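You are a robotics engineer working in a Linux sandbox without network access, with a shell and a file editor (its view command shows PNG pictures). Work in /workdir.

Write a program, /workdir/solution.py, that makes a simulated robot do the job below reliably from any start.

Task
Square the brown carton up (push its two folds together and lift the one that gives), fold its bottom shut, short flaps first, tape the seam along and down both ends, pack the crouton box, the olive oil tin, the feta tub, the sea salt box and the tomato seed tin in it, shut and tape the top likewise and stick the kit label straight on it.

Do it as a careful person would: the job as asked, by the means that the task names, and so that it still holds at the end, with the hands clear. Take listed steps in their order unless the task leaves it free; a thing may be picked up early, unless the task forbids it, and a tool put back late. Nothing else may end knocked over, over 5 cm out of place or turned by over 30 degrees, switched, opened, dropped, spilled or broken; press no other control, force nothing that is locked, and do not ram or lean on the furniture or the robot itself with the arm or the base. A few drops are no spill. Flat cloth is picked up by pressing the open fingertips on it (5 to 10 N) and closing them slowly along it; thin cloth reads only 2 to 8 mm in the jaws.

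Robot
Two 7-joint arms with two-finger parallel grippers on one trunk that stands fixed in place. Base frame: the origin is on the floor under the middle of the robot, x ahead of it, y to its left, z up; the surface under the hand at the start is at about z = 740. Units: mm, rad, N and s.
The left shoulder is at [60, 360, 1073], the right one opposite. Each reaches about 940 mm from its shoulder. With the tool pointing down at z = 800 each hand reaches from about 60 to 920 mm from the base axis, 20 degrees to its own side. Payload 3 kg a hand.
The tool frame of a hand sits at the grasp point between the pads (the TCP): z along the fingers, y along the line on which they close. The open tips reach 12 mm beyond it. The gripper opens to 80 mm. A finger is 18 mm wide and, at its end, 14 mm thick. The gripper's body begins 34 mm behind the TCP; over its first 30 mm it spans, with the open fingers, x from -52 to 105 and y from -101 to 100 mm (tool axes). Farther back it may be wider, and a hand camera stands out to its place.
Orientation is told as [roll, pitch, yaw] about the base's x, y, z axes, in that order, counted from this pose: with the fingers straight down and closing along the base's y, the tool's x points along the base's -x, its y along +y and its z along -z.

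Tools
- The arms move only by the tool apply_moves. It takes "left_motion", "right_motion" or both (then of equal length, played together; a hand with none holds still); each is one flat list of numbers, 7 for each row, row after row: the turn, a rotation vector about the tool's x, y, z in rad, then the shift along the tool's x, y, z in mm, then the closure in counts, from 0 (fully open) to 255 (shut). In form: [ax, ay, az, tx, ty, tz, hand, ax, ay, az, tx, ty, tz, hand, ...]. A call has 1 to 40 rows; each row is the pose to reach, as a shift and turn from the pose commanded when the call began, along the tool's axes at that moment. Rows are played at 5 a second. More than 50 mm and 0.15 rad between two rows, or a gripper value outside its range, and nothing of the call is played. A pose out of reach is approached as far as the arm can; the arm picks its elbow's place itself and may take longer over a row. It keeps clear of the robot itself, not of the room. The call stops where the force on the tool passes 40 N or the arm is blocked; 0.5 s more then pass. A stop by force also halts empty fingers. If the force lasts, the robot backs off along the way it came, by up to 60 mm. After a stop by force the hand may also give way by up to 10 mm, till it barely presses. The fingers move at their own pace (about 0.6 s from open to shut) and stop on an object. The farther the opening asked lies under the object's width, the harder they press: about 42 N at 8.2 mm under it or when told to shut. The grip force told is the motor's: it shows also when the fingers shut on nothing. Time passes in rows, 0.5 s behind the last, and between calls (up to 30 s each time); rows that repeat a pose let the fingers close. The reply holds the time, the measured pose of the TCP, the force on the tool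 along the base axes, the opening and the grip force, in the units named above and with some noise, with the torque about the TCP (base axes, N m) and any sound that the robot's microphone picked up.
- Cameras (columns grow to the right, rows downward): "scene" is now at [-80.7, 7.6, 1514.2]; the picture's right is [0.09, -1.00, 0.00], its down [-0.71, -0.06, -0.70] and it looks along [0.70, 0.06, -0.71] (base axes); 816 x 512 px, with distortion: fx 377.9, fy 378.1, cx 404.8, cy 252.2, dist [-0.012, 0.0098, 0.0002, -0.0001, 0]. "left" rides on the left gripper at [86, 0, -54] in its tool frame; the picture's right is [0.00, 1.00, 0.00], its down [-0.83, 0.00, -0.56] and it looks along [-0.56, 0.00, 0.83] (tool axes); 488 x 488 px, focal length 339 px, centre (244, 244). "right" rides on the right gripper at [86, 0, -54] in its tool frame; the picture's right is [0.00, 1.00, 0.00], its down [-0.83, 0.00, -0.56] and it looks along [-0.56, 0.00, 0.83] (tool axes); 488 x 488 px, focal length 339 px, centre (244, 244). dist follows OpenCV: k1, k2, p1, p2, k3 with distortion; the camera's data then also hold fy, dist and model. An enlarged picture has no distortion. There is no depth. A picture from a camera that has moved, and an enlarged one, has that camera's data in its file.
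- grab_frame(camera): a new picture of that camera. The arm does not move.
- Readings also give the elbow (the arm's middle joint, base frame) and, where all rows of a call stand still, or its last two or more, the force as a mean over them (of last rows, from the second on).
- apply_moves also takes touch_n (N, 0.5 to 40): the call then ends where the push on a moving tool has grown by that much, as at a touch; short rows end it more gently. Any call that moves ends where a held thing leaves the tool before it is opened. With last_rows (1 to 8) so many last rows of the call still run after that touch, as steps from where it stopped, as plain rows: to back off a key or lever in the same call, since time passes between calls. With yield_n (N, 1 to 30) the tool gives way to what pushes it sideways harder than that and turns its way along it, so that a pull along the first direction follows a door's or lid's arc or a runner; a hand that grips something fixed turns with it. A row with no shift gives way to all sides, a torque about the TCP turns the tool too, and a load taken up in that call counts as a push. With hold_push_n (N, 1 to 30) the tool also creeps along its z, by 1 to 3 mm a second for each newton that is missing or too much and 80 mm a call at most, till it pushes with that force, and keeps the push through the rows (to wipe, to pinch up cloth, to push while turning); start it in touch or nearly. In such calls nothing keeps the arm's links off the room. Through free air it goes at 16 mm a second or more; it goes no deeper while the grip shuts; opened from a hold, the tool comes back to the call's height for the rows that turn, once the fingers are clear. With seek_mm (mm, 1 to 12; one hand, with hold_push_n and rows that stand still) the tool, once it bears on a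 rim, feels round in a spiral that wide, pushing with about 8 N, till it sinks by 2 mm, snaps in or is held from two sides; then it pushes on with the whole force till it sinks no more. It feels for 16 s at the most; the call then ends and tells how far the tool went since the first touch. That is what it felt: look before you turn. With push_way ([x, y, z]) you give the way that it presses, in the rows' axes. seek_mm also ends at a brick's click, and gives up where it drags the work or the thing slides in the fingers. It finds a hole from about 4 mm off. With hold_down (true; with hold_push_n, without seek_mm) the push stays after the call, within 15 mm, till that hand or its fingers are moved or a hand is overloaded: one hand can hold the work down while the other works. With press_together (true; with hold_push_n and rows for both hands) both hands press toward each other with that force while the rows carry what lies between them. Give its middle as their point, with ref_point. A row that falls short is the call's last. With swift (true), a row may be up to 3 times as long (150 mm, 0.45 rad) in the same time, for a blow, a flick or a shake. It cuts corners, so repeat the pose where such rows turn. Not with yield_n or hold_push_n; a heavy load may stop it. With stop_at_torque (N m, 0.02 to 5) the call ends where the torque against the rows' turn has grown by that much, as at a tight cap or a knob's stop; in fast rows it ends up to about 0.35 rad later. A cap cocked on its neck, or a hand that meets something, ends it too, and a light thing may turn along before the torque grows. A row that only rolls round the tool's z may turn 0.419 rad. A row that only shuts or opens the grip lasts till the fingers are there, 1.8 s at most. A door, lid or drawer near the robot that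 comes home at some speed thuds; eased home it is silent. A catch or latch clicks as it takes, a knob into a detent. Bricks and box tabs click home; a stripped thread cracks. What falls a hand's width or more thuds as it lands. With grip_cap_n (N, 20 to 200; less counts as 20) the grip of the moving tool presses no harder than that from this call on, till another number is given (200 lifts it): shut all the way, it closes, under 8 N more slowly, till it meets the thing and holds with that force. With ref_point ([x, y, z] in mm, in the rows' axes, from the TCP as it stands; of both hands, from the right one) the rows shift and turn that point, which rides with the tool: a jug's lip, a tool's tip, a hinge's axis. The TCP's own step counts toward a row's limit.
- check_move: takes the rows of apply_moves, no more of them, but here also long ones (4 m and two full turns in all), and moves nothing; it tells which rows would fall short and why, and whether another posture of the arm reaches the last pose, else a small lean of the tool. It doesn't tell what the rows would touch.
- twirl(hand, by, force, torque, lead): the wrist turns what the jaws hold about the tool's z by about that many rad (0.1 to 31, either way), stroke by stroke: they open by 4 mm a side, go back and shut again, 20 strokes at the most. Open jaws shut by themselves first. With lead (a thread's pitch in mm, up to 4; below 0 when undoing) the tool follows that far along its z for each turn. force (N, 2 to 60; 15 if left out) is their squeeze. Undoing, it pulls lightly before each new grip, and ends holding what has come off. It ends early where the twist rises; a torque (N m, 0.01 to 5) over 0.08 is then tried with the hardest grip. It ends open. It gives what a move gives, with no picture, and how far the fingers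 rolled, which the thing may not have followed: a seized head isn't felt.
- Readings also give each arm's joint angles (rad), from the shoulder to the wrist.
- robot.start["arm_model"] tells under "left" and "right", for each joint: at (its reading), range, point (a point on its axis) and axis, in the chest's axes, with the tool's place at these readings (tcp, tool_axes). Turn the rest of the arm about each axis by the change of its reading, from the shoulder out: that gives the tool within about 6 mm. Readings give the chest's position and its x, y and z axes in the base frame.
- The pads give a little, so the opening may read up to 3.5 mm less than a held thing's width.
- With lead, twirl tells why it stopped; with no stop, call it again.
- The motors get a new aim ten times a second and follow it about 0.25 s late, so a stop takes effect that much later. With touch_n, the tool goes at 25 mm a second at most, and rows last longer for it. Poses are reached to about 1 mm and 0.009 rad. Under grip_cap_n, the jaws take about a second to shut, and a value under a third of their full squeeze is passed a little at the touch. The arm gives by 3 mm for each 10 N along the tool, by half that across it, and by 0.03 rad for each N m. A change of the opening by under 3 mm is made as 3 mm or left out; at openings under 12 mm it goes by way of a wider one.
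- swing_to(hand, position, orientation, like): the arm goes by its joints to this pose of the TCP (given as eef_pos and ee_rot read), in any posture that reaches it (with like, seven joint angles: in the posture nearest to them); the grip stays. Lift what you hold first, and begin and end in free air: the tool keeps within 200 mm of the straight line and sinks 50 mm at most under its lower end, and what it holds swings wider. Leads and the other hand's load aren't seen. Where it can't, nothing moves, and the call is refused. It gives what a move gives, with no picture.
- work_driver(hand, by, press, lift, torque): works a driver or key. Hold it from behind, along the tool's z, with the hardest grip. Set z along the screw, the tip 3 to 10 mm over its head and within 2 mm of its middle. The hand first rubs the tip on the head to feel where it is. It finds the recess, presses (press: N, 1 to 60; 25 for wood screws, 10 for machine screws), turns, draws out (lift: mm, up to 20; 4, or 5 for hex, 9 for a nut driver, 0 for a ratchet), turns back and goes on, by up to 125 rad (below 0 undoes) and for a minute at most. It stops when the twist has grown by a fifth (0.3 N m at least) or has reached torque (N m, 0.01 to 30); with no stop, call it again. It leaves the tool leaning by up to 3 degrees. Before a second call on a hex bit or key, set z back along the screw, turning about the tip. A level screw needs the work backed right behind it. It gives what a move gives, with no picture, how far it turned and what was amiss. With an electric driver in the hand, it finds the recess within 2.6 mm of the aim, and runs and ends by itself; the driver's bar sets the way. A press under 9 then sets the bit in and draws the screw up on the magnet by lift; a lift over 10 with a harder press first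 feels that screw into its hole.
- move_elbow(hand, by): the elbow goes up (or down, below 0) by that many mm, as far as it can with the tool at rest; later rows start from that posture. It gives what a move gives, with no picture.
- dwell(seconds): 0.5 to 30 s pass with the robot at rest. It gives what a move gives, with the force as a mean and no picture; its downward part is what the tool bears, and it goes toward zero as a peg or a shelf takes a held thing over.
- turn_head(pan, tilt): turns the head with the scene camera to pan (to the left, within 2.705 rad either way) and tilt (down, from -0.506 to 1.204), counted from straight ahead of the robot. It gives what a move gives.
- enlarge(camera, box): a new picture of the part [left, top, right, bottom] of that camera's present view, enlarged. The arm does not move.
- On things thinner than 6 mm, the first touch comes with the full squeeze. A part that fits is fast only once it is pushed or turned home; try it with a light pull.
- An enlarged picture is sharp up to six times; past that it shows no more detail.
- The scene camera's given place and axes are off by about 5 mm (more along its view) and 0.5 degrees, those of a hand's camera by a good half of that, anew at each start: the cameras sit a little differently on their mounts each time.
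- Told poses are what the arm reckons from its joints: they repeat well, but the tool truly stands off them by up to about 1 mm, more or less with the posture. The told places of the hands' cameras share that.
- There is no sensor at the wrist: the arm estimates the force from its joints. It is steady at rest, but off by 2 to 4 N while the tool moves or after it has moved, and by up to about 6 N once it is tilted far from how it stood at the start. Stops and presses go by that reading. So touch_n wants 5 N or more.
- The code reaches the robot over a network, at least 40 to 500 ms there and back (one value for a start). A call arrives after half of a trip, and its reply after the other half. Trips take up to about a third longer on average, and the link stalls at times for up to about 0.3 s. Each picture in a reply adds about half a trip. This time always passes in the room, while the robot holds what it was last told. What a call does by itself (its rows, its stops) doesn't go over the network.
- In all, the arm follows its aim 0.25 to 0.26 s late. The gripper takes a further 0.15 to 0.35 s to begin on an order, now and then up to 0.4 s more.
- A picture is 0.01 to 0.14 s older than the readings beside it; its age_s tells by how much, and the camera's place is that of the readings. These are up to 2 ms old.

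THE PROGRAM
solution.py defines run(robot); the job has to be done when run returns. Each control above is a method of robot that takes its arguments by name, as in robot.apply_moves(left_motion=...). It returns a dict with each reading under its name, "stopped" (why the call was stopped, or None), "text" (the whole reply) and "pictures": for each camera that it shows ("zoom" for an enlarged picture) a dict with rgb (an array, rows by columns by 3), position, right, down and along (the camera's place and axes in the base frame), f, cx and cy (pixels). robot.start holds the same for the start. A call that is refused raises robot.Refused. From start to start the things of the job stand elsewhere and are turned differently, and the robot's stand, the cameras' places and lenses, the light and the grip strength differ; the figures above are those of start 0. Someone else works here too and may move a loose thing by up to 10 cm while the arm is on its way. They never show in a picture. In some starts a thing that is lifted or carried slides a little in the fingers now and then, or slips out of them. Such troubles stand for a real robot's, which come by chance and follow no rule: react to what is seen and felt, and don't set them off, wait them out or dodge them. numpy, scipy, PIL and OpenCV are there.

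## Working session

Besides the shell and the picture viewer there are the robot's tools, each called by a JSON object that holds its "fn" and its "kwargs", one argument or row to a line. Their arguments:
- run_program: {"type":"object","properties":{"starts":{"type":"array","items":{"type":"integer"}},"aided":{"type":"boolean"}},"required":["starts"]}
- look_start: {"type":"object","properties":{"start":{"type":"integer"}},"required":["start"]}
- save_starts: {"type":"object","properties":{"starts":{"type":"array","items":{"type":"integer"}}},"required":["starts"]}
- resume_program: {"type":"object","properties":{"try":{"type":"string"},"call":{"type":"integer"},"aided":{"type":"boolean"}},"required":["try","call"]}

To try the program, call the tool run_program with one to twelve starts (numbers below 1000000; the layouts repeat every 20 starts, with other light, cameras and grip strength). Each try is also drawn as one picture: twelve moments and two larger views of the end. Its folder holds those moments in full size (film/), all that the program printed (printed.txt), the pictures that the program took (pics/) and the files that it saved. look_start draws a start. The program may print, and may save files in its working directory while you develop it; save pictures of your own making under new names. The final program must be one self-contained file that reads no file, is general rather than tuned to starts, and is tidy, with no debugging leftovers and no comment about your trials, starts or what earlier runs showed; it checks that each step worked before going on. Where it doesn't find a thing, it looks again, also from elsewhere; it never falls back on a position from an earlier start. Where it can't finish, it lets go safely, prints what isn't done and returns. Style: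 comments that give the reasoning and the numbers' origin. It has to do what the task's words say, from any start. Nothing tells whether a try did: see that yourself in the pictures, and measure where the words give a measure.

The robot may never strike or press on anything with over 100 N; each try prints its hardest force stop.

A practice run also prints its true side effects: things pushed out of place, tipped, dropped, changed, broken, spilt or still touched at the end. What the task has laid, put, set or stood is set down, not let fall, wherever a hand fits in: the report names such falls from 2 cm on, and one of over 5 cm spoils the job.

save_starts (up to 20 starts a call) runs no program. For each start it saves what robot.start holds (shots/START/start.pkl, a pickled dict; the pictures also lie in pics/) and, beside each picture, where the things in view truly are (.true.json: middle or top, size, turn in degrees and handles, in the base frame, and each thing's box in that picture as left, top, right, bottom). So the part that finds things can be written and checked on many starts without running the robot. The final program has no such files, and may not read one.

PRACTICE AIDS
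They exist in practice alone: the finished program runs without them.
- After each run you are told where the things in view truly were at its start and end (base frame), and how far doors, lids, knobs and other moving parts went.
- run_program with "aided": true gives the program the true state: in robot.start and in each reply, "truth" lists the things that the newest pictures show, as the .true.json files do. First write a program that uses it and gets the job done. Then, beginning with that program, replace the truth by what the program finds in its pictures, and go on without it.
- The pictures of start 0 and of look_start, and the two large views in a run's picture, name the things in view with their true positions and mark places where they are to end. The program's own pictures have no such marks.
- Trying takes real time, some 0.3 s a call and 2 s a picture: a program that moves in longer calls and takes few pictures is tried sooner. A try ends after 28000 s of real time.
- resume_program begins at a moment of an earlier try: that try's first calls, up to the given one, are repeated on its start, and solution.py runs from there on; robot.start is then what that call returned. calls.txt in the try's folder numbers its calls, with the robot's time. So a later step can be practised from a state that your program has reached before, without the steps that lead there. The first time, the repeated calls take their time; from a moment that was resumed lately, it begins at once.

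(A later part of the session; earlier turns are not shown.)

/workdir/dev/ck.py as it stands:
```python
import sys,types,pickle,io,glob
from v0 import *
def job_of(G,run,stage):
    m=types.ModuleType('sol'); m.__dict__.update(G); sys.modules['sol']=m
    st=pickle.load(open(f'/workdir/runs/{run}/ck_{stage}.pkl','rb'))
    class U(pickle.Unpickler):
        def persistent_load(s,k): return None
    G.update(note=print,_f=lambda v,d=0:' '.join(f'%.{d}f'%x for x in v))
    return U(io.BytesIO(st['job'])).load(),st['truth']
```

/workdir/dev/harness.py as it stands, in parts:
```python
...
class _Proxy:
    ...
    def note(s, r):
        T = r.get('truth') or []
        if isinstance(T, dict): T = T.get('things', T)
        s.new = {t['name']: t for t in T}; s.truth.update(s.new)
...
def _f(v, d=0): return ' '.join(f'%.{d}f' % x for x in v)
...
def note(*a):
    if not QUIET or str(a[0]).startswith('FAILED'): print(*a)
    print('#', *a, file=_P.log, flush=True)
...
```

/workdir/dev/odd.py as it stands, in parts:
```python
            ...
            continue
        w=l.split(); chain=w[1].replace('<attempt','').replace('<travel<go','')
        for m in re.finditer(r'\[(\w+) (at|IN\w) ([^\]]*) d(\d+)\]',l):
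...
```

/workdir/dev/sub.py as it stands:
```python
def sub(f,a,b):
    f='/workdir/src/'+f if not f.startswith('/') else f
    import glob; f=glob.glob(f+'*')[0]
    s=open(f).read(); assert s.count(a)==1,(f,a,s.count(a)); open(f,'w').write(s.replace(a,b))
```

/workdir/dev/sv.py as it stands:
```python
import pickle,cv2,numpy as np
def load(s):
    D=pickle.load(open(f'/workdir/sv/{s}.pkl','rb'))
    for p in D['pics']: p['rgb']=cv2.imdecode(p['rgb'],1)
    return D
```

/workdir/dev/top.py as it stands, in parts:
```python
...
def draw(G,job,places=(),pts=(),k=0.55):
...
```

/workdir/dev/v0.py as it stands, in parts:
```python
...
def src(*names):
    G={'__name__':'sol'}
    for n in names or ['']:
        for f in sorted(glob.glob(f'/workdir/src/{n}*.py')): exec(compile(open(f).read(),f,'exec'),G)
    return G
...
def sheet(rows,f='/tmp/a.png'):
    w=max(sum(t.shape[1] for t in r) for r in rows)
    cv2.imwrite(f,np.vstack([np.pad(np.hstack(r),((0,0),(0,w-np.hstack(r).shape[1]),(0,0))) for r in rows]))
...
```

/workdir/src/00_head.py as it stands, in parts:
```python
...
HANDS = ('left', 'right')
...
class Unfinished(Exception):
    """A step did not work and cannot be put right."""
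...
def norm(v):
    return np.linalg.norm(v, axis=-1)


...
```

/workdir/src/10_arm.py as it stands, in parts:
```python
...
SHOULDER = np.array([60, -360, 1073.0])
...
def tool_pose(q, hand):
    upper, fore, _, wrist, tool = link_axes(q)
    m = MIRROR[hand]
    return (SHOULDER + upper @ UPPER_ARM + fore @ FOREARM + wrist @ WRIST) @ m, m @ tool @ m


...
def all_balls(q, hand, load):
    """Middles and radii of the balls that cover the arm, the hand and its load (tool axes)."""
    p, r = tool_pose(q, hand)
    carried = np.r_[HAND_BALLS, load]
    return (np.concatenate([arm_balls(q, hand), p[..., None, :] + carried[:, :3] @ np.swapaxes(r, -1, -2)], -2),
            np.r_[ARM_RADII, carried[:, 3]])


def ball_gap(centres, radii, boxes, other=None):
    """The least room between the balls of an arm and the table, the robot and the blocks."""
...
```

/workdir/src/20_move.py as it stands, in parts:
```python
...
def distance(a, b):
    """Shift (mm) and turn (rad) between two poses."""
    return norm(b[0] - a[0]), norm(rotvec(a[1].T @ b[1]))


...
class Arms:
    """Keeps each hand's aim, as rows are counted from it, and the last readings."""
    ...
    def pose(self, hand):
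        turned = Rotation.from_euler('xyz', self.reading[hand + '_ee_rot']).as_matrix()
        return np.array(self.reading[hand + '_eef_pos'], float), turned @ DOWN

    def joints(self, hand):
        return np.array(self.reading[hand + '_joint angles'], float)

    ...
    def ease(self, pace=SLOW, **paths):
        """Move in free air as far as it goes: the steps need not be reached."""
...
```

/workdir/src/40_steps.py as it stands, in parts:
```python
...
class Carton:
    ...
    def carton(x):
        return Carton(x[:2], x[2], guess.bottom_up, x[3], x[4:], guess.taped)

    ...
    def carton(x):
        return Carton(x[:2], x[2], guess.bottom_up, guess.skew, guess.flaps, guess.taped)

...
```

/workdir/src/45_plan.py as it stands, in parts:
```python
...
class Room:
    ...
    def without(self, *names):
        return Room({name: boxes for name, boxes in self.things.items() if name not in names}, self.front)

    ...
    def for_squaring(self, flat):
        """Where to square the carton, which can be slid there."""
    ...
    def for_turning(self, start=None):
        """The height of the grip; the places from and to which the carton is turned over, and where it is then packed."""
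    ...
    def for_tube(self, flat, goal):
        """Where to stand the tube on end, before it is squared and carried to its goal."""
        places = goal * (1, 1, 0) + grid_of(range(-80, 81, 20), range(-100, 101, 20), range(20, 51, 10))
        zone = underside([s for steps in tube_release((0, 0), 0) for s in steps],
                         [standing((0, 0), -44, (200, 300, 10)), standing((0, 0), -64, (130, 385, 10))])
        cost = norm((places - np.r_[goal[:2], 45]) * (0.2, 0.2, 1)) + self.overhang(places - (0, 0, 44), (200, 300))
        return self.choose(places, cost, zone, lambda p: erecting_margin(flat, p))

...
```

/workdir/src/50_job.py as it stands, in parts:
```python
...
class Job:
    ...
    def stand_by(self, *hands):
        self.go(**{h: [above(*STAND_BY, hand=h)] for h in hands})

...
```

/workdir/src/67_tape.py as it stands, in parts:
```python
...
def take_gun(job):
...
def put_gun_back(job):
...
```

```bash
cd /workdir; cat dev/build.py; mkdir -p x; cat > x/dbg_swing.py <<'E'
_sw = Arms.swing
def _swing(self, hand, goal):
    note('swing', hand, _f(self.joints(hand), 2), '->', _f(goal, 2), 'gap', _f(ball_gap(*all_balls(np.linspace(self.joints(hand), goal, 6), hand, self.load[hand]), ())))
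    ok = _sw(self, hand, goal)
    if not ok:
        note('  REFUSED at', _f(self.joints(hand), 2))
        _N.append(1)
        if len(_N) > 3: raise Unfinished('stop')
    return ok
_N = []
Arms.swing = _swing
E
./py dev/build.py --from 084_start24 pack --until shut_top --extra x/dbg_swing.py --set "QUIET=False"
```

```text
"""build.py [--final] [--from RUN_DIR STAGE] [--until STAGE] [--extra FILE] [--set PYTHON]"""
import sys,glob,base64,zlib,pickle
a=sys.argv[1:]; opt=lambda k,n=1:a[a.index(k)+1:a.index(k)+1+n] if k in a else None
s=''.join(open(f).read() for f in sorted(glob.glob('/workdir/src/*.py')))
if '--final' in a: s=''.join(l for l in s.splitlines(True) if not l.rstrip().endswith('# DEV'))
else:
    state=None
    if opt('--from',2):
        run,stage=opt('--from',2); d=glob.glob(f'/workdir/runs/{run}*')[0]; raw=open(f'{d}/ck_{stage}.pkl','rb').read()
        state=base64.b64encode(zlib.compress(raw)).decode(); print('resume',d.split('/')[-1],'call',pickle.loads(raw)['calls'])
    s+=f'\nSTATE={state!r}\nUNTIL={(opt("--until") or [None])[0]!r}\n'+open('/workdir/dev/harness.py').read()
    if opt('--extra'): s+='\n'+open(opt('--extra')[0]).read()
    if opt('--set'): s+='\n'+opt('--set')[0]+'\n'
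compile(s,'solution.py','exec'); open('/workdir/solution.py','w').write(s)
resume 084_start24 call 301
```

{"fn": "resume_program", "kwargs": {
  "try": "084_start24",
  "call": 301,
  "aided": true
}}

```text
start 24: the program ran to its end; ended at 644 s after 18 calls; force stops 0; side effects: none; picture: runs/085_start24/film.png
truly, at the start (base frame, mm): brown carton middle [419.0, 5.0, 742.0], turned -90.0 degrees; crouton box middle [308.0, 208.0, 760.0], turned 171.0 degrees; brown carton inside top [374.0, 5.0, 828.0], turned -90.0 degrees; olive oil tin middle [323.0, 390.0, 756.0], turned 52.0 degrees; feta tub middle [449.0, 220.0, 758.0], turned -157.0 degrees; sea salt box middle [461.0, 337.0, 756.0], turned -136.0 degrees; tomato seed tin middle [303.0, -574.0, 751.0], turned -4.0 degrees; kit label middle [554.0, 250.0, 815.0], turned -90.0 degrees; brown carton back top flap middle [513.0, -165.0, 752.0], turned to 0.0 degrees (shut 90.0, open 0.0); brown carton back wall middle [419.0, -165.0, 752.0], turned to 178.0 degrees (shut 90.0, open 0.0); brown carton front top flap middle [513.0, 5.0, 742.0], turned to 0.0 degrees (shut 90.0, open 0.0); brown carton left top flap middle [509.0, 40.0, 749.0], turned to 0.0 degrees (shut 90.0, open 0.0); brown carton left wall middle [419.0, 40.0, 749.0], turned to 2.0 degrees (shut 90.0, open 0.0); brown carton back bottom flap middle [325.0, -165.0, 752.0], turned to 0.0 degrees (shut 90.0, open 0.0); brown carton front bottom flap middle [325.0, 5.0, 742.0], turned to 0.0 degrees (shut 90.0, open 0.0); brown carton left bottom flap middle [329.0, 40.0, 749.0], turned to 0.0 degrees (shut 90.0, open 0.0)
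truly, at the end (base frame, mm): brown carton middle [592.0, -70.0, 792.0], turned -70.0 degrees; crouton box middle [308.0, 208.0, 760.0], turned 171.0 degrees; olive oil tin middle [323.0, 390.0, 756.0], turned 52.0 degrees; feta tub middle [449.0, 220.0, 758.0], turned -157.0 degrees; sea salt box middle [461.0, 337.0, 756.0], turned -136.0 degrees; tomato seed tin middle [303.0, -574.0, 751.0], turned -4.0 degrees; kit label middle [554.0, 250.0, 815.0], turned -90.0 degrees; brown carton left top flap middle [469.0, 15.0, 882.0], turned to 0.0 degrees (shut 90.0, open 0.0); brown carton left wall middle [469.0, 15.0, 792.0], turned to 89.9 degrees (shut 90.0, open 0.0); brown carton left bottom flap middle [484.0, -26.0, 746.0], turned to 89.9 degrees (shut 90.0, open 0.0); label feeder middle [580.0, 250.0, 777.0], turned -90.0 degrees; brown carton back top flap middle [430.0, -129.0, 886.0], turned to 1.2 degrees (shut 90.0, open 0.0); brown carton back wall middle [429.0, -129.0, 792.0], turned to 90.1 degrees (shut 90.0, open 0.0); planter pot middle [419.0, -695.0, 769.0], turned -90.0 degrees; brown carton front top flap middle [592.0, -70.0, 886.0], turned to -0.1 degrees (shut 90.0, open 0.0); green tape gun middle [450.0, -406.0, 769.0], turned 2.0 degrees
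truly, parts that move: brown carton back top flap turns from 90 (shut) to 0 (open) degrees: 0 at the start, -0.1 to 4 on the way, 1.2 at the end; brown carton back wall turns from 90 (shut) to 0 (open) degrees: 178 at the start, 45 to 178 on the way, 90.1 at the end; brown carton front top flap turns from 90 (shut) to 0 (open) degrees: 0 at the start, -2.2 to 0.8 on the way, -0.1 at the end; brown carton left top flap turns from 90 (shut) to 0 (open) degrees: 0 at the start, 0 to 0 on the way, 0 at the end; brown carton left wall turns from 90 (shut) to 0 (open) degrees: 2 at the start, 2 to 135 on the way, 89.9 at the end; brown carton back bottom flap turns from 90 (shut) to 0 (open) degrees: 0 at the start, -0.3 to 90.3 on the way, 90.2 at the end; brown carton front bottom flap turns from 90 (shut) to 0 (open) degrees: 0 at the start, -0.1 to 90.3 on the way, 90.1 at the end; brown carton left bottom flap turns from 90 (shut) to 0 (open) degrees: 0 at the start, 0 to 97.1 on the way, 89.9 at the end
swing right -1.35 0.55 1.60 2.21 -0.64 1.05 -1.29 -> -0.66 -0.59 0.13 2.56 0.08 1.17 -0.58 gap 227 176 173 213 163 119
swing left 0.36 -0.13 0.27 2.40 0.04 0.87 -0.62 -> -1.05 0.58 1.52 2.63 -1.00 0.85 -0.42 gap 179 166 109 78 78 109
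swing left -1.05 0.56 1.52 2.63 -0.99 0.84 -0.43 -> -1.42 1.32 1.59 2.94 -1.50 1.33 -1.70 gap 108 96 89 89 71 50
  REFUSED at -1.24 0.91 1.56 2.79 -1.23 1.06 -1.07
swing left -1.24 0.91 1.56 2.79 -1.23 1.06 -1.07 -> -1.39 1.24 1.62 2.88 -1.33 1.29 -1.43 gap 88 91 91 84 78 71
  REFUSED at -1.24 0.91 1.56 2.79 -1.23 1.06 -1.07
swing left -1.24 0.91 1.56 2.79 -1.23 1.06 -1.07 -> -1.29 1.09 1.80 2.84 -1.22 1.27 -1.41 gap 88 99 97 93 88 83
  REFUSED at -1.27 0.98 1.68 2.82 -1.22 1.15 -1.25
swing left -1.27 0.98 1.68 2.82 -1.22 1.15 -1.25 -> -1.42 1.32 1.59 2.94 -1.50 1.33 -1.70 gap 94 85 76 67 59 50
  REFUSED at -1.27 0.98 1.68 2.82 -1.22 1.15 -1.25
FAILED in pack call 308 Unfinished('stop') ['attempt:1725', 'pack:2437', 'attempt:1725', 'put_in:2423', 'pick:1940', 'go:1743', 'travel:521', '<genexpr>:521', '_swing:2669']
calls 309 refused 10 t 641.2 wall 18
```

```bash
cd /workdir; cat > /tmp/t.py <<'E'
from v0 import *
G=src('00','05','10'); globals().update(G)
np.set_printoptions(precision=0,suppress=True,linewidth=160)
for tag,q in (('ok',(-1.24,0.91,1.56,2.79,-1.23,1.06,-1.07)),('ok',(-1.27,0.98,1.68,2.82,-1.22,1.15,-1.25)),('no',(-1.29,1.09,1.80,2.84,-1.22,1.27,-1.41)),('no',(-1.315,1.075,1.59,2.835,-1.28,1.175,-1.25)),('goal',(-1.42,1.32,1.59,2.94,-1.50,1.33,-1.70))):
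    q=np.array(q); c,r=all_balls(q,'right',np.zeros((0,4))); p,R=tool_pose(q,'right')
    print(tag,p,(R[:,2]*100),(R[:,0]*100)); print(' wrist',c[12],'bulge',c[8],c[9],c[11],'tool',c[13],c[16])
    print(' to shoulder',(norm(c-SHOULDER)-r)[5:]); print(' to upper',(norm(c[7:,None]-c[None,:3])-r[7:,None]-r[:3]).min(1))
    print(' trunk',(np.hypot(c[:,0]+110,c[:,1])-90-r)[5:])
E
./py /tmp/t.py
./py dev/build.py --from 084_start31 tape_top --until stick_label --extra x/dbg_swing.py --set "QUIET=False"
```

```text
ok [ 328. -188.  846.] [ -9. -10. -99.] [ 79. -61.  -1.]
 wrist [ 333. -255. 1061.] bulge [ 244. -340. 1136.] [ 248. -299. 1107.] [ 258. -243. 1066.] tool [ 348. -166. 1081.] [ 340. -175.  982.]
 to shoulder [260. 232. 190. 153. 159. 205. 176. 243. 300. 297. 296. 299. 366. 324. 391. 254. 383. 310. 373.]
 to upper [ 89.  85. 117. 181. 162. 210. 279. 282. 287. 296. 377. 333. 401. 258. 387. 316. 358.]
 trunk [494. 461. 410. 358. 335. 330. 297. 371. 349. 348. 346. 345. 365. 352. 371. 330. 367. 333. 448.]
ok [ 315. -176.  871.] [ -5. -10. -99.] [ 92. -40.  -0.]
 wrist [ 317. -243. 1086.] bulge [ 230. -339. 1149.] [ 233. -296. 1124.] [ 242. -236. 1089.] tool [ 326. -153. 1107.] [ 322. -163. 1008.]
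 to shoulder [257. 227. 184. 146. 150. 195. 167. 233. 291. 286. 285. 286. 349. 309. 373. 244. 364. 294. 371.]
 to upper [ 84.  79. 111. 175. 156. 204. 276. 276. 280. 286. 362. 319. 386. 246. 374. 303. 359.]
 trunk [491. 455. 402. 349. 321. 311. 279. 352. 324. 324. 324. 323. 348. 344. 346. 328. 333. 314. 432.]
no [ 308. -167.  902.] [   1.   -9. -100.] [ 98. -19.   3.]
 wrist [ 303. -236. 1116.] bulge [ 219. -344. 1161.] [ 221. -298. 1142.] [ 227. -233. 1115.] tool [ 306. -145. 1138.] [ 307. -154. 1039.]
 to shoulder [254. 223. 179. 141. 144. 189. 160. 227. 285. 278. 275. 275. 334. 297. 354. 237. 345. 279. 367.]
 to upper [ 80.  75. 107. 171. 152. 200. 274. 272. 273. 277. 345. 303. 369. 235. 360. 289. 357.]
 trunk [495. 454. 398. 344. 313. 297. 266. 336. 302. 304. 305. 306. 338. 342. 327. 329. 305. 300. 417.]
no [ 311. -191.  854.] [-11.  -6. -99.] [ 89. -44.  -7.]
 wrist [ 322. -266. 1066.] bulge [ 233. -362. 1127.] [ 237. -317. 1105.] [ 247. -256. 1073.] tool [ 336. -177. 1089.] [ 326. -183.  990.]
 to shoulder [255. 224. 180. 140. 143. 190. 160. 228. 284. 280. 279. 282. 349. 310. 371. 243. 360. 291. 370.]
 to upper [ 80.  74. 106. 171. 151. 201. 271. 272. 276. 283. 361. 318. 385. 245. 372. 301. 358.]
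 trunk [515. 477. 421. 367. 339. 327. 295. 367. 342. 340. 337. 335. 351. 347. 349. 334. 340. 320. 438.]
goal [ 296. -193.  859.] [  -0.   -0. -100.] [100.   7.  -0.]
 wrist [ 291. -281. 1067.] bulge [ 204. -393. 1095.] [ 207. -344. 1083.] [ 215. -277. 1067.] tool [ 296. -193. 1097.] [ 296. -193.  997.]
 to shoulder [242. 206. 155. 108. 106. 154. 122. 194. 242. 241. 244. 251. 334. 308. 342. 250. 316. 268. 370.]
 to upper [ 58.  47.  81. 148. 128. 179. 247. 249. 254. 262. 345. 310. 360. 244. 340. 280. 368.]
 trunk [531. 486. 427. 371. 336. 312. 283. 350. 312. 312. 312. 311. 337. 353. 314. 353. 283. 303. 411.]
resume 084_start31 call 547
```

{"fn": "resume_program", "kwargs": {
  "try": "084_start31",
  "call": 547,
  "aided": true
}}

```text
start 31: the program ran to its end; ended at 1087 s after 12 calls; force stops 0; side effects: none; picture: runs/086_start31/film.png
truly, at the start (base frame, mm): crouton box middle [413.0, 291.0, 760.0], turned 168.0 degrees; brown carton inside top [374.0, 105.0, 828.0], turned -90.0 degrees; olive oil tin middle [321.0, 483.0, 756.0], turned -131.0 degrees; feta tub middle [496.0, 473.0, 758.0], turned -54.0 degrees; sea salt box middle [609.0, 171.0, 756.0], turned 27.0 degrees; tomato seed tin middle [381.0, -463.0, 751.0], turned 57.0 degrees; kit label middle [554.0, 350.0, 815.0], turned -90.0 degrees; leaflet middle [793.0, -10.0, 873.0], turned -90.0 degrees; label feeder middle [580.0, 350.0, 777.0], turned -90.0 degrees; brown carton back top flap middle [513.0, -65.0, 752.0], turned to 0.0 degrees (shut 90.0, open 0.0); folded green t-shirt middle [416.0, 685.0, 771.0], turned -89.0 degrees; folded green t-shirt middle [419.0, 689.0, 750.0], turned -91.0 degrees; brown carton front top flap middle [513.0,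 105.0, 742.0], turned to 0.0 degrees (shut 90.0, open 0.0); brown carton left top flap middle [509.0, 140.0, 749.0], turned to 0.0 degrees (shut 90.0, open 0.0); brown carton back wall middle [419.0, -65.0, 752.0], turned to 178.0 degrees (shut 90.0, open 0.0); brown carton left wall middle [419.0, 140.0, 749.0], turned to 2.0 degrees (shut 90.0, open 0.0)
truly, at the end (base frame, mm): brown carton middle [608.0, 2.0, 792.0], turned -63.0 degrees; crouton box middle [510.0, 55.0, 767.0], turned -154.0 degrees; olive oil tin middle [591.0, -109.0, 763.0], turned 26.0 degrees; feta tub middle [551.0, -24.0, 761.0], turned 27.0 degrees; sea salt box middle [552.0, -26.0, 795.0], turned -154.0 degrees; tomato seed tin middle [551.0, -25.0, 822.0], turned -154.0 degrees; kit label middle [554.0, 350.0, 815.0], turned -90.0 degrees; green tape gun middle [447.0, -306.0, 769.0], turned 2.0 degrees; brown carton left top flap middle [495.0, 34.0, 841.0], turned to 87.3 degrees (shut 90.0, open 0.0); brown carton left wall middle [476.0, 72.0, 792.0], turned to 89.8 degrees (shut 90.0, open 0.0); brown carton front top flap middle [580.0, -12.0, 873.0], turned to 46.9 degrees (shut 90.0, open 0.0); brown carton back top flap middle [483.0, -61.0, 870.0], turned to 50.8 degrees (shut 90.0, open 0.0); brown carton right wall middle [585.0, -146.0, 792.0], turned to 89.8 degrees (shut 90.0, open 0.0); brown carton right top flap middle [565.0, -107.0, 841.0], turned to 87.4 degrees (shut 90.0, open 0.0); brown carton back wall middle [453.0, -76.0, 792.0], turned to 90.2 degrees (shut 90.0, open 0.0); planter pot middle [419.0, -595.0, 769.0], turned -90.0 degrees
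truly, parts that move: brown carton back top flap turns from 90 (shut) to 0 (open) degrees: 0 at the start, -0.4 to 90.3 on the way, 50.8 at the end; brown carton front top flap turns from 90 (shut) to 0 (open) degrees: 0 at the start, -1.2 to 90.3 on the way, 46.9 at the end; brown carton left top flap turns from 90 (shut) to 0 (open) degrees: 0 at the start, -0.1 to 98.9 on the way, 87.3 at the end; brown carton back wall turns from 90 (shut) to 0 (open) degrees: 178 at the start, 45 to 178 on the way, 90.2 at the end; brown carton left wall turns from 90 (shut) to 0 (open) degrees: 2 at the start, 2 to 135 on the way, 89.8 at the end; brown carton left bottom flap turns from 90 (shut) to 0 (open) degrees: 0 at the start, 0 to 100.2 on the way, 89.7 at the end; brown carton front bottom flap turns from 90 (shut) to 0 (open) degrees: 0 at the start, -0.2 to 90.3 on the way, 90 at the end; brown carton back bottom flap turns from 90 (shut) to 0 (open) degrees: 0 at the start, 0 to 90.3 on the way, 90 at the end
swing right -0.99 0.57 1.39 2.04 -0.64 1.09 -1.31 -> -2.31 0.56 2.00 3.01 -1.74 0.34 -1.86 gap 225 224 205 155 91 26
  REFUSED at -1.97 0.59 1.83 2.77 -1.49 0.56 -1.71
swing right -1.97 0.59 1.83 2.77 -1.49 0.56 -1.71 -> -2.31 0.56 2.00 3.01 -1.74 0.34 -1.86 gap 107 91 75 59 43 26
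  REFUSED at -1.97 0.59 1.83 2.77 -1.49 0.56 -1.71
swing right -1.97 0.59 1.83 2.77 -1.49 0.56 -1.71 -> -2.31 0.56 2.00 3.01 -1.74 0.34 -1.86 gap 107 91 75 59 43 26
  REFUSED at -1.97 0.59 1.83 2.77 -1.49 0.56 -1.71
swing right -1.97 0.59 1.83 2.77 -1.49 0.56 -1.71 -> -2.31 0.56 2.00 3.01 -1.74 0.34 -1.86 gap 107 91 75 59 43 26
  REFUSED at -1.97 0.59 1.83 2.77 -1.49 0.56 -1.71
FAILED in tape_top call 549 Unfinished('stop') ['attempt:1725', 'tape:2306', 'attempt:1725', 'lay_tape:2228', 'take_gun:2179', 'go:1743', 'travel:521', '<genexpr>:521', '_swing:2669']
calls 550 refused 9 t 1083.1 wall 8
```

```bash
cd /workdir; cat > /tmp/e.py <<'E'
from sub import sub
sub('20_','''        """Go to a posture. swing_to takes only ways on which the tool goes nearly straight, so go in legs."""
        at = self.joints(hand)''','''        """Go to a posture. swing_to takes only ways on which the tool goes nearly straight, so go in legs.

        Nor does it fold the elbow as far as plain rows do; there they take over.
        """
        at = self.joints(hand)''')
sub('20_','''                if np.abs(todo[0] - at).max() < 0.2:
                    return False
                todo.insert(0, (at + todo[0]) / 2)
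                continue
''','''                if np.abs(todo[0] - at).max() > 0.2:
                    todo.insert(0, (at + todo[0]) / 2)
                    continue
                if max(at[3], todo[0][3]) < 2.8:
                    return False
                self.ease(25, **{hand: [(p, r, self.aim[hand][2])]})
''')
E
./py /tmp/e.py; sed -i 's/if len(_N) > 3/if len(_N) > 5/' x/dbg_swing.py; cat >> x/dbg_swing.py <<'E'
def tape(job):
    take_gun(job); note('took', _f(job.arms.joints('right'), 2)); put_gun_back(job); note('back', _f(job.arms.joints('right'), 2)); job.stand_by('right')
_mv = Arms.move
def _move(self, *a, **k):
    try: return _mv(self, *a, **k)
    finally: note('  moved', *[_f(self.joints(h), 2) + ' miss ' + _f(distance(self.pose(h), self.aim[h]), 2) for h in k if h in HANDS])
Arms.move = _move
E
./py dev/build.py --from 084_start31 tape_top --until stick_label --extra x/dbg_swing.py --set "QUIET=False"
```

```text
resume 084_start31 call 547
```

{"fn": "resume_program", "kwargs": {
  "try": "084_start31",
  "call": 547,
  "aided": true
}}

```text
start 31: the program ran to its end; ended at 1127 s after 26 calls; force stops 0; side effects: none; picture: runs/087_start31/film.png
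truly, at the start (base frame, mm): crouton box middle [413.0, 291.0, 760.0], turned 168.0 degrees; brown carton inside top [374.0, 105.0, 828.0], turned -90.0 degrees; olive oil tin middle [321.0, 483.0, 756.0], turned -131.0 degrees; feta tub middle [496.0, 473.0, 758.0], turned -54.0 degrees; sea salt box middle [609.0, 171.0, 756.0], turned 27.0 degrees; tomato seed tin middle [381.0, -463.0, 751.0], turned 57.0 degrees; kit label middle [554.0, 350.0, 815.0], turned -90.0 degrees; leaflet middle [793.0, -10.0, 873.0], turned -90.0 degrees; label feeder middle [580.0, 350.0, 777.0], turned -90.0 degrees; brown carton back top flap middle [513.0, -65.0, 752.0], turned to 0.0 degrees (shut 90.0, open 0.0); folded green t-shirt middle [416.0, 685.0, 771.0], turned -89.0 degrees; folded green t-shirt middle [419.0, 689.0, 750.0], turned -91.0 degrees; brown carton front top flap middle [513.0, 105.0, 742.0], turned to 0.0 degrees (shut 90.0, open 0.0); brown carton left top flap middle [509.0, 140.0, 749.0], turned to 0.0 degrees (shut 90.0, open 0.0); brown carton back wall middle [419.0, -65.0, 752.0], turned to 178.0 degrees (shut 90.0, open 0.0); brown carton left wall middle [419.0, 140.0, 749.0], turned to 2.0 degrees (shut 90.0, open 0.0)
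truly, at the end (base frame, mm): brown carton middle [608.0, 2.0, 792.0], turned -63.0 degrees; olive oil tin middle [591.0, -109.0, 763.0], turned 26.0 degrees; sea salt box middle [552.0, -26.0, 795.0], turned -154.0 degrees; tomato seed tin middle [551.0, -25.0, 822.0], turned -154.0 degrees; kit label middle [554.0, 350.0, 815.0], turned -90.0 degrees; brown carton left top flap middle [495.0, 34.0, 841.0], turned to 87.3 degrees (shut 90.0, open 0.0); brown carton left wall middle [476.0, 72.0, 792.0], turned to 89.8 degrees (shut 90.0, open 0.0); brown carton front top flap middle [580.0, -12.0, 873.0], turned to 46.9 degrees (shut 90.0, open 0.0); brown carton back top flap middle [483.0, -61.0, 870.0], turned to 50.8 degrees (shut 90.0, open 0.0); brown carton back wall middle [453.0, -76.0, 792.0], turned to 90.2 degrees (shut 90.0, open 0.0); brown carton right top flap middle [565.0, -107.0, 841.0], turned to 87.4 degrees (shut 90.0, open 0.0); brown carton back bottom flap middle [491.0, -56.0, 742.0], turned to 90.0 degrees (shut 90.0, open 0.0); planter pot middle [419.0, -595.0, 769.0], turned -90.0 degrees; label feeder middle [580.0, 350.0, 777.0], turned -90.0 degrees; chive seedling middle [544.0, -608.0, 794.0], turned -90.0 degrees; planter pot middle [419.0, -681.0, 769.0], turned -90.0 degrees
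truly, parts that move: brown carton back top flap turns from 90 (shut) to 0 (open) degrees: 0 at the start, 0 to 50.8 on the way, 50.8 at the end; brown carton front top flap turns from 90 (shut) to 0 (open) degrees: 0 at the start, 0 to 46.9 on the way, 46.9 at the end; brown carton left top flap turns from 90 (shut) to 0 (open) degrees: 0 at the start, 0 to 87.3 on the way, 87.3 at the end; brown carton back wall turns from 90 (shut) to 0 (open) degrees: 178 at the start, 90.2 to 178 on the way, 90.2 at the end; brown carton left wall turns from 90 (shut) to 0 (open) degrees: 2 at the start, 2 to 89.8 on the way, 89.8 at the end; brown carton right top flap turns from 90 (shut) to 0 (open) degrees: 87.4 at the start, 87.4 to 87.4 on the way, 87.4 at the end; brown carton right wall turns from 90 (shut) to 0 (open) degrees: 89.8 at the start, 89.8 to 89.8 on the way, 89.8 at the end; brown carton right bottom flap turns from 90 (shut) to 0 (open) degrees: 89.7 at the start, 89.7 to 89.7 on the way, 89.7 at the end
swing right -0.99 0.57 1.39 2.04 -0.64 1.09 -1.31 -> -2.31 0.56 2.00 3.01 -1.74 0.34 -1.86 gap 225 224 205 155 91 26
  moved -2.44 0.33 2.22 2.89 -1.47 0.19 -1.82 miss 0.43 0.01
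  moved -2.80 0.29 2.54 2.97 -1.76 0.04 -1.70 miss 0.19 0.00
  moved -2.80 0.29 2.54 2.97 -1.76 0.04 -1.70 miss 0.30 0.00
  moved -1.21 0.38 1.02 2.75 -2.47 0.30 -1.01 miss 0.53 0.00
  moved -1.11 0.52 0.91 2.69 -2.49 0.39 -1.07 miss 1.13 0.00
  moved -1.11 0.52 0.90 2.69 -2.48 0.39 -1.07 miss 0.96 0.00
  moved -1.16 0.37 0.98 2.71 -2.42 0.27 -1.05 miss 0.71 0.01
  moved -0.50 -0.04 0.52 2.63 -2.87 -0.12 -0.29 miss 0.62 0.01
took -0.50 -0.04 0.52 2.63 -2.87 -0.12 -0.29
swing right -0.50 -0.04 0.52 2.63 -2.87 -0.12 -0.29 -> -0.57 -0.05 0.55 2.64 -2.72 -0.11 -0.46 gap 78 77 77 77 77 77
  moved -0.57 -0.05 0.58 2.63 -2.81 -0.12 -0.35 miss 1.01 0.00
  moved -0.86 0.23 0.77 2.68 -2.56 0.16 -0.77 miss 0.92 0.00
  moved -0.83 0.37 0.72 2.67 -2.59 0.28 -0.80 miss 0.59 0.00
  moved -0.82 0.40 0.71 2.66 -2.60 0.30 -0.81 miss 1.34 0.00
  moved -0.83 0.39 0.71 2.66 -2.60 0.30 -0.80 miss 1.03 0.00
  moved -0.38 -0.13 0.39 2.71 -2.79 -0.13 -0.35 miss 1.36 0.01
back -0.38 -0.13 0.39 2.71 -2.79 -0.13 -0.35
swing right -0.38 -0.13 0.39 2.71 -2.79 -0.13 -0.35 -> -0.08 -0.63 -0.38 2.55 -0.24 1.20 -0.30 gap 110 151 152 179 180 189
  moved -0.10 -0.63 -0.36 2.55 -0.23 1.20 -0.31 miss 0.64 0.01
calls 569 refused 4 t 1126.3 wall 45
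```

```bash
cd /workdir; dev/lg 084_start22 505 545 190 r | head -50; cat dev/top.py
```

```text
505 go<stand_by<put_in t896 r:381 -540 1100 F -2 0 -2 o79
506 swing<go<pick<put_in t897 r:443 -520 965 F -0 1 0 o79
507 swing<go<pick<put_in t899 r:444 -479 827 F -3 -0 -0 o79
508 go<pick<put_in t900 r:444 -479 828 F -3 0 -1 o55
509 jaws<pick<put_in t901 r:444 -479 828 F -3 0 -1 o55
511 pick<put_in t903 r:444 -480 781 F -2 1 -1 o55
512 pick<put_in t904 r:444 -480 757 F -2 1 0 o55
513 jaws<pick<put_in t907 r:444 -480 756 F -2 1 0 o42
514 pick<put_in t908 r:445 -480 776 F -3 1 -2 o42 [seed INr 0 1 5 y-121 t0]
515 ease<lift<pick<put_in t910 r:443 -480 910 F -3 0 -1 o34 heard: thud STOP stopped in row 4 (right hand): the held thing left the tool; the commanded pose is now the measured one [seed at 
# AGAIN put_in stopped in row 4 (right hand): the held thing left the tool; the commanded pose is now the ['put_in:2423', 'pick:1958', 'lift:481', 'ease:475', 'move:445']
516 withdraw t912 r:443 -480 910 F -3 0 -1 o0 [seed at 405 -478 761 y1 t90 d4]
517 jaws<let_go<withdraw t914 r:443 -480 910 F -3 0 -1 o14
518 ease<withdraw t916 r:444 -480 960 F -1 0 -2 o14
519 ease<withdraw t918 r:443 -480 1077 F -3 -0 -1 o14
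520 swing<go<see_packed<put_in t921 r:577 -304 1065 F -1 1 -2 o14
521 swing<go<see_packed<put_in t923 r:607 -44 1009 F -1 -0 -1 o14
522 go<see_packed<put_in t925 r:608 -45 1011 F -2 0 -1 o80
524 see_packed<put_in t927 r:583 22 1010 F -2 -0 -0 o80
# carton 571 -20 20.2 -0.0 0 1 1 0 False q0.62
# packed tomato seed tin False true -314 -373 761 -19 90
527 ease<lift<find_again<pick<put_in t929 r:583 22 1030 F -2 -0 -2 o80
528 swing<go<stand_by<find_again<pick<put_in t930 r:583 22 1030 F -2 -0 -2 o80
529 go<stand_by<find_again<pick<put_in t932 r:583 22 1030 F -2 -0 -2 o80
530 swing<go<stand_by<find_again<pick<put_in t934 r:571 -332 1106 F -1 -0 -1 o80
531 swing<go<stand_by<find_again<pick<put_in t936 r:380 -540 1100 F -2 0 -0 o80
532 go<stand_by<find_again<pick<put_in t938 r:380 -540 1100 F -1 1 -0 o80
# AGAIN put_in no posture of the right arm fits ['put_in:2423', 'pick:1940', 'go:1743', 'travel:512']
538 withdraw t946 r:380 -540 1100 F -1 1 -1 o80
# AGAIN put_in no posture of the right arm fits ['put_in:2423', 'pick:1940', 'go:1743', 'travel:512']
539 withdraw t948 r:380 -540 1100 F -2 1 -0 o80
# AGAIN put_in no posture of the right arm fits ['put_in:2423', 'pick:1940', 'go:1743', 'travel:512']
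540 withdraw t950 r:380 -540 1100 F -2 1 -0 o80
# AGAIN put_in no posture of the right arm fits ['put_in:2423', 'pick:1940', 'go:1743', 'travel:512']
# FAILED in pack call 540 Unfinished('no posture of the right arm fits') ['attempt:1725', 'pack:2437', 'attempt:1729']
541 film 
from ck import *
def draw(G,job,places=(),pts=(),k=0.55):
    im=np.full((int(800*k),int(1300*k),3),255,np.uint8); P=lambda p:(int((650-p[1])*k),int((1000-p[0])*k))
    cv2.line(im,P((job.room.front,650)),P((job.room.front,-650)),(0,0,0))
    for x in range(300,901,100): cv2.putText(im,str(x),P((x,645)),0,.35,(0,0,0))
    for y in range(-600,601,200): cv2.putText(im,str(y),P((210,y)),0,.35,(0,0,0))
    for p in job.clutter: cv2.circle(im,P(p),1,(160,160,160),-1)
    def box(b,c): cv2.polylines(im,[cv2.convexHull(np.array([P(p) for p in b.corners()]))],True,c)
    for n,bs in job.room.things.items():
        for b in bs: box(b,(0,120,0) if n in G['GOODS'] else (0,0,0))
        cv2.putText(im,n.split()[-2:][0][:4],P(bs[0].centre),0,.35,(0,0,0))
    for p,c in zip(places,((255,0,0),(0,0,255),(255,0,255))): box(G['standing'](p,p[2],(177,247,10)),c)
    for Q,c in zip(pts,((255,150,150),(150,150,255))):
        for p in Q[Q[:,2]<830]: cv2.circle(im,P(p),1,c,-1)
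    return im
```

```bash
cd /workdir; grep -nE "^#|\[feta" runs/084_start50/log.txt | sed -E 's/ TRUE C .*//; s/<attempt//g' | cut -c1-260 | grep -vE "^[0-9]+:# (held|wall|corner|top|end|gun|-[0-9])" | head -50
```

```text
1:##### survey
2:1 move<survey t2.9 l:380 540 1100 F -0 -1 -1 o80 r:379 -540 1100 F 2 1 0 o80 [crouton at 746 221 760 y-165 t0] [oil at 519 145 756 y-6 t0] [feta at 544 -26 758 y-50 t0] [salt at 631 261 756 y43 t0] [seed at 497 -309 751 y132 t0] [kit at 774 77 815 y-104 t0]
54:##### square_up
55:# plan [602 -199 0] 274 {'feta tub', 'tomato seed tin'} [550 0 40] 225  [590 0 20] 4  [610 -80 30] 100 {'olive oil tin'} [610 -80 30] 39  flat 742 -239 0
83:80 move<pick<set_aside<clear_for<make_room<square_up t151.8 l:544 -26 792 F -0 -0 -2 o52 r:680 -330 1050 F 1 2 -1 o80 [feta INl 0 -0 14 y-50 t0]
89:86 move<jaws<let_go<set_aside<clear_for<make_room<square_up t161.4 l:519 -26 771 F 1 -1 1 o66 r:680 -330 1050 F 1 1 -1 o80 [feta at 519 -25 758 y-110 t0]
127:124 move<drag<slide_flat<make_room<square_up t216.6 l:524 -100 764 F 4 2 6 o20 r:524 -300 765 F 5 -2 9 o21 [brown at 604 -115 742 y-90 t0 d142] [feta at 442 -19 758 y-90 t0 d77]
136:# flat 604.2 -200.2 -0.0 moved 2.1
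144:# tube grip ['-1 6 2', '-1 -5 -0']
152:##### stand_square
163:# carton 554 2 -0.7 13.4 0 1 0 1 False q0.61
188:# carton 591 0 20.7 -0.9 -0 1 0 0 False q0.61
189:##### shut_bottom
201:# carton 592 1 20.6 -0.7 -0 1 -0 1 False q0.59
246:# carton 591 6 24.7 -0.6 50 46 86 88 False q0.55
247:##### tape_bottom
269:# carton 591 6 24.7 -0.6 59 47 85 83 False q0.53
365:# carton 590 4 25.0 -0.7 90 90 90 90 True q0.54
366:# taped 1.00 1.00 1.00 0.72 0.52 0.68
367:##### turn_upright
378:# turn 850 [590 4 25] 0  [590 -80 25] 0  [590 -80 25] 130 {'feta tub'}
393:362 move<drag<draw_out<pick<set_aside<clear_for<turn_upright t629.9 l:426 -137 790 F 0 1 1 o12 r:380 -540 1101 F 2 2 2 o80 STOP stopped in row 13 (left hand): the force on the tool passed its limit at 40 N (the readings are from after the [feta at 427 -133
394:# AGAIN set_aside stopped in row 13 (left hand): the force on the tool passed its limit at 40 N (the reading ['set_aside:1968', 'pick:1938', 'draw_out:1909', 'drag:1872', 'move:445']
449:# FAILED in turn_upright call 416 Unfinished('cannot find the feta tub') ['attempt:1725', 'turn_upright:2325', 'clear_for:1983', 'attempt:1725', 'set_aside:1968', 'pick:1938', 'draw_out:1907', 'look:1783', 'find_again:1774', 'search:1767']
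```

```bash
cd /workdir; cat > /tmp/t.py <<'E'
from top import *
G=src(); globals().update(G)
job,T=job_of(G,'084_start50','square_up'); G['_f']=_f=lambda v,d=0:' '.join(f'%.{d}f'%x for x in v)
flat, room = job.seen['flat carton'], job.room.without('flat carton')
sq=room.for_squaring(flat); room = room.without(*sq.hinder)
_, before, landing, packing = room.for_turning()
tube = room.without(*before.hinder, *landing.hinder, *packing.hinder).for_tube(sq.place, before.place)
Z_=np.concatenate([c.zone for c in (sq,tube,before,landing,packing)])
a=draw(G,job,[before.place,landing.place],[Z_],0.7)
job2,T=job_of(G,'084_start22','pack')
b=draw(G,job2,[np.r_[job2.carton.xy,job2.carton.yaw]],[],0.7)
sheet([[a],[b]])
print(job.room.front)
E
./py /tmp/t.py
```

```text
435.5482785186082
```

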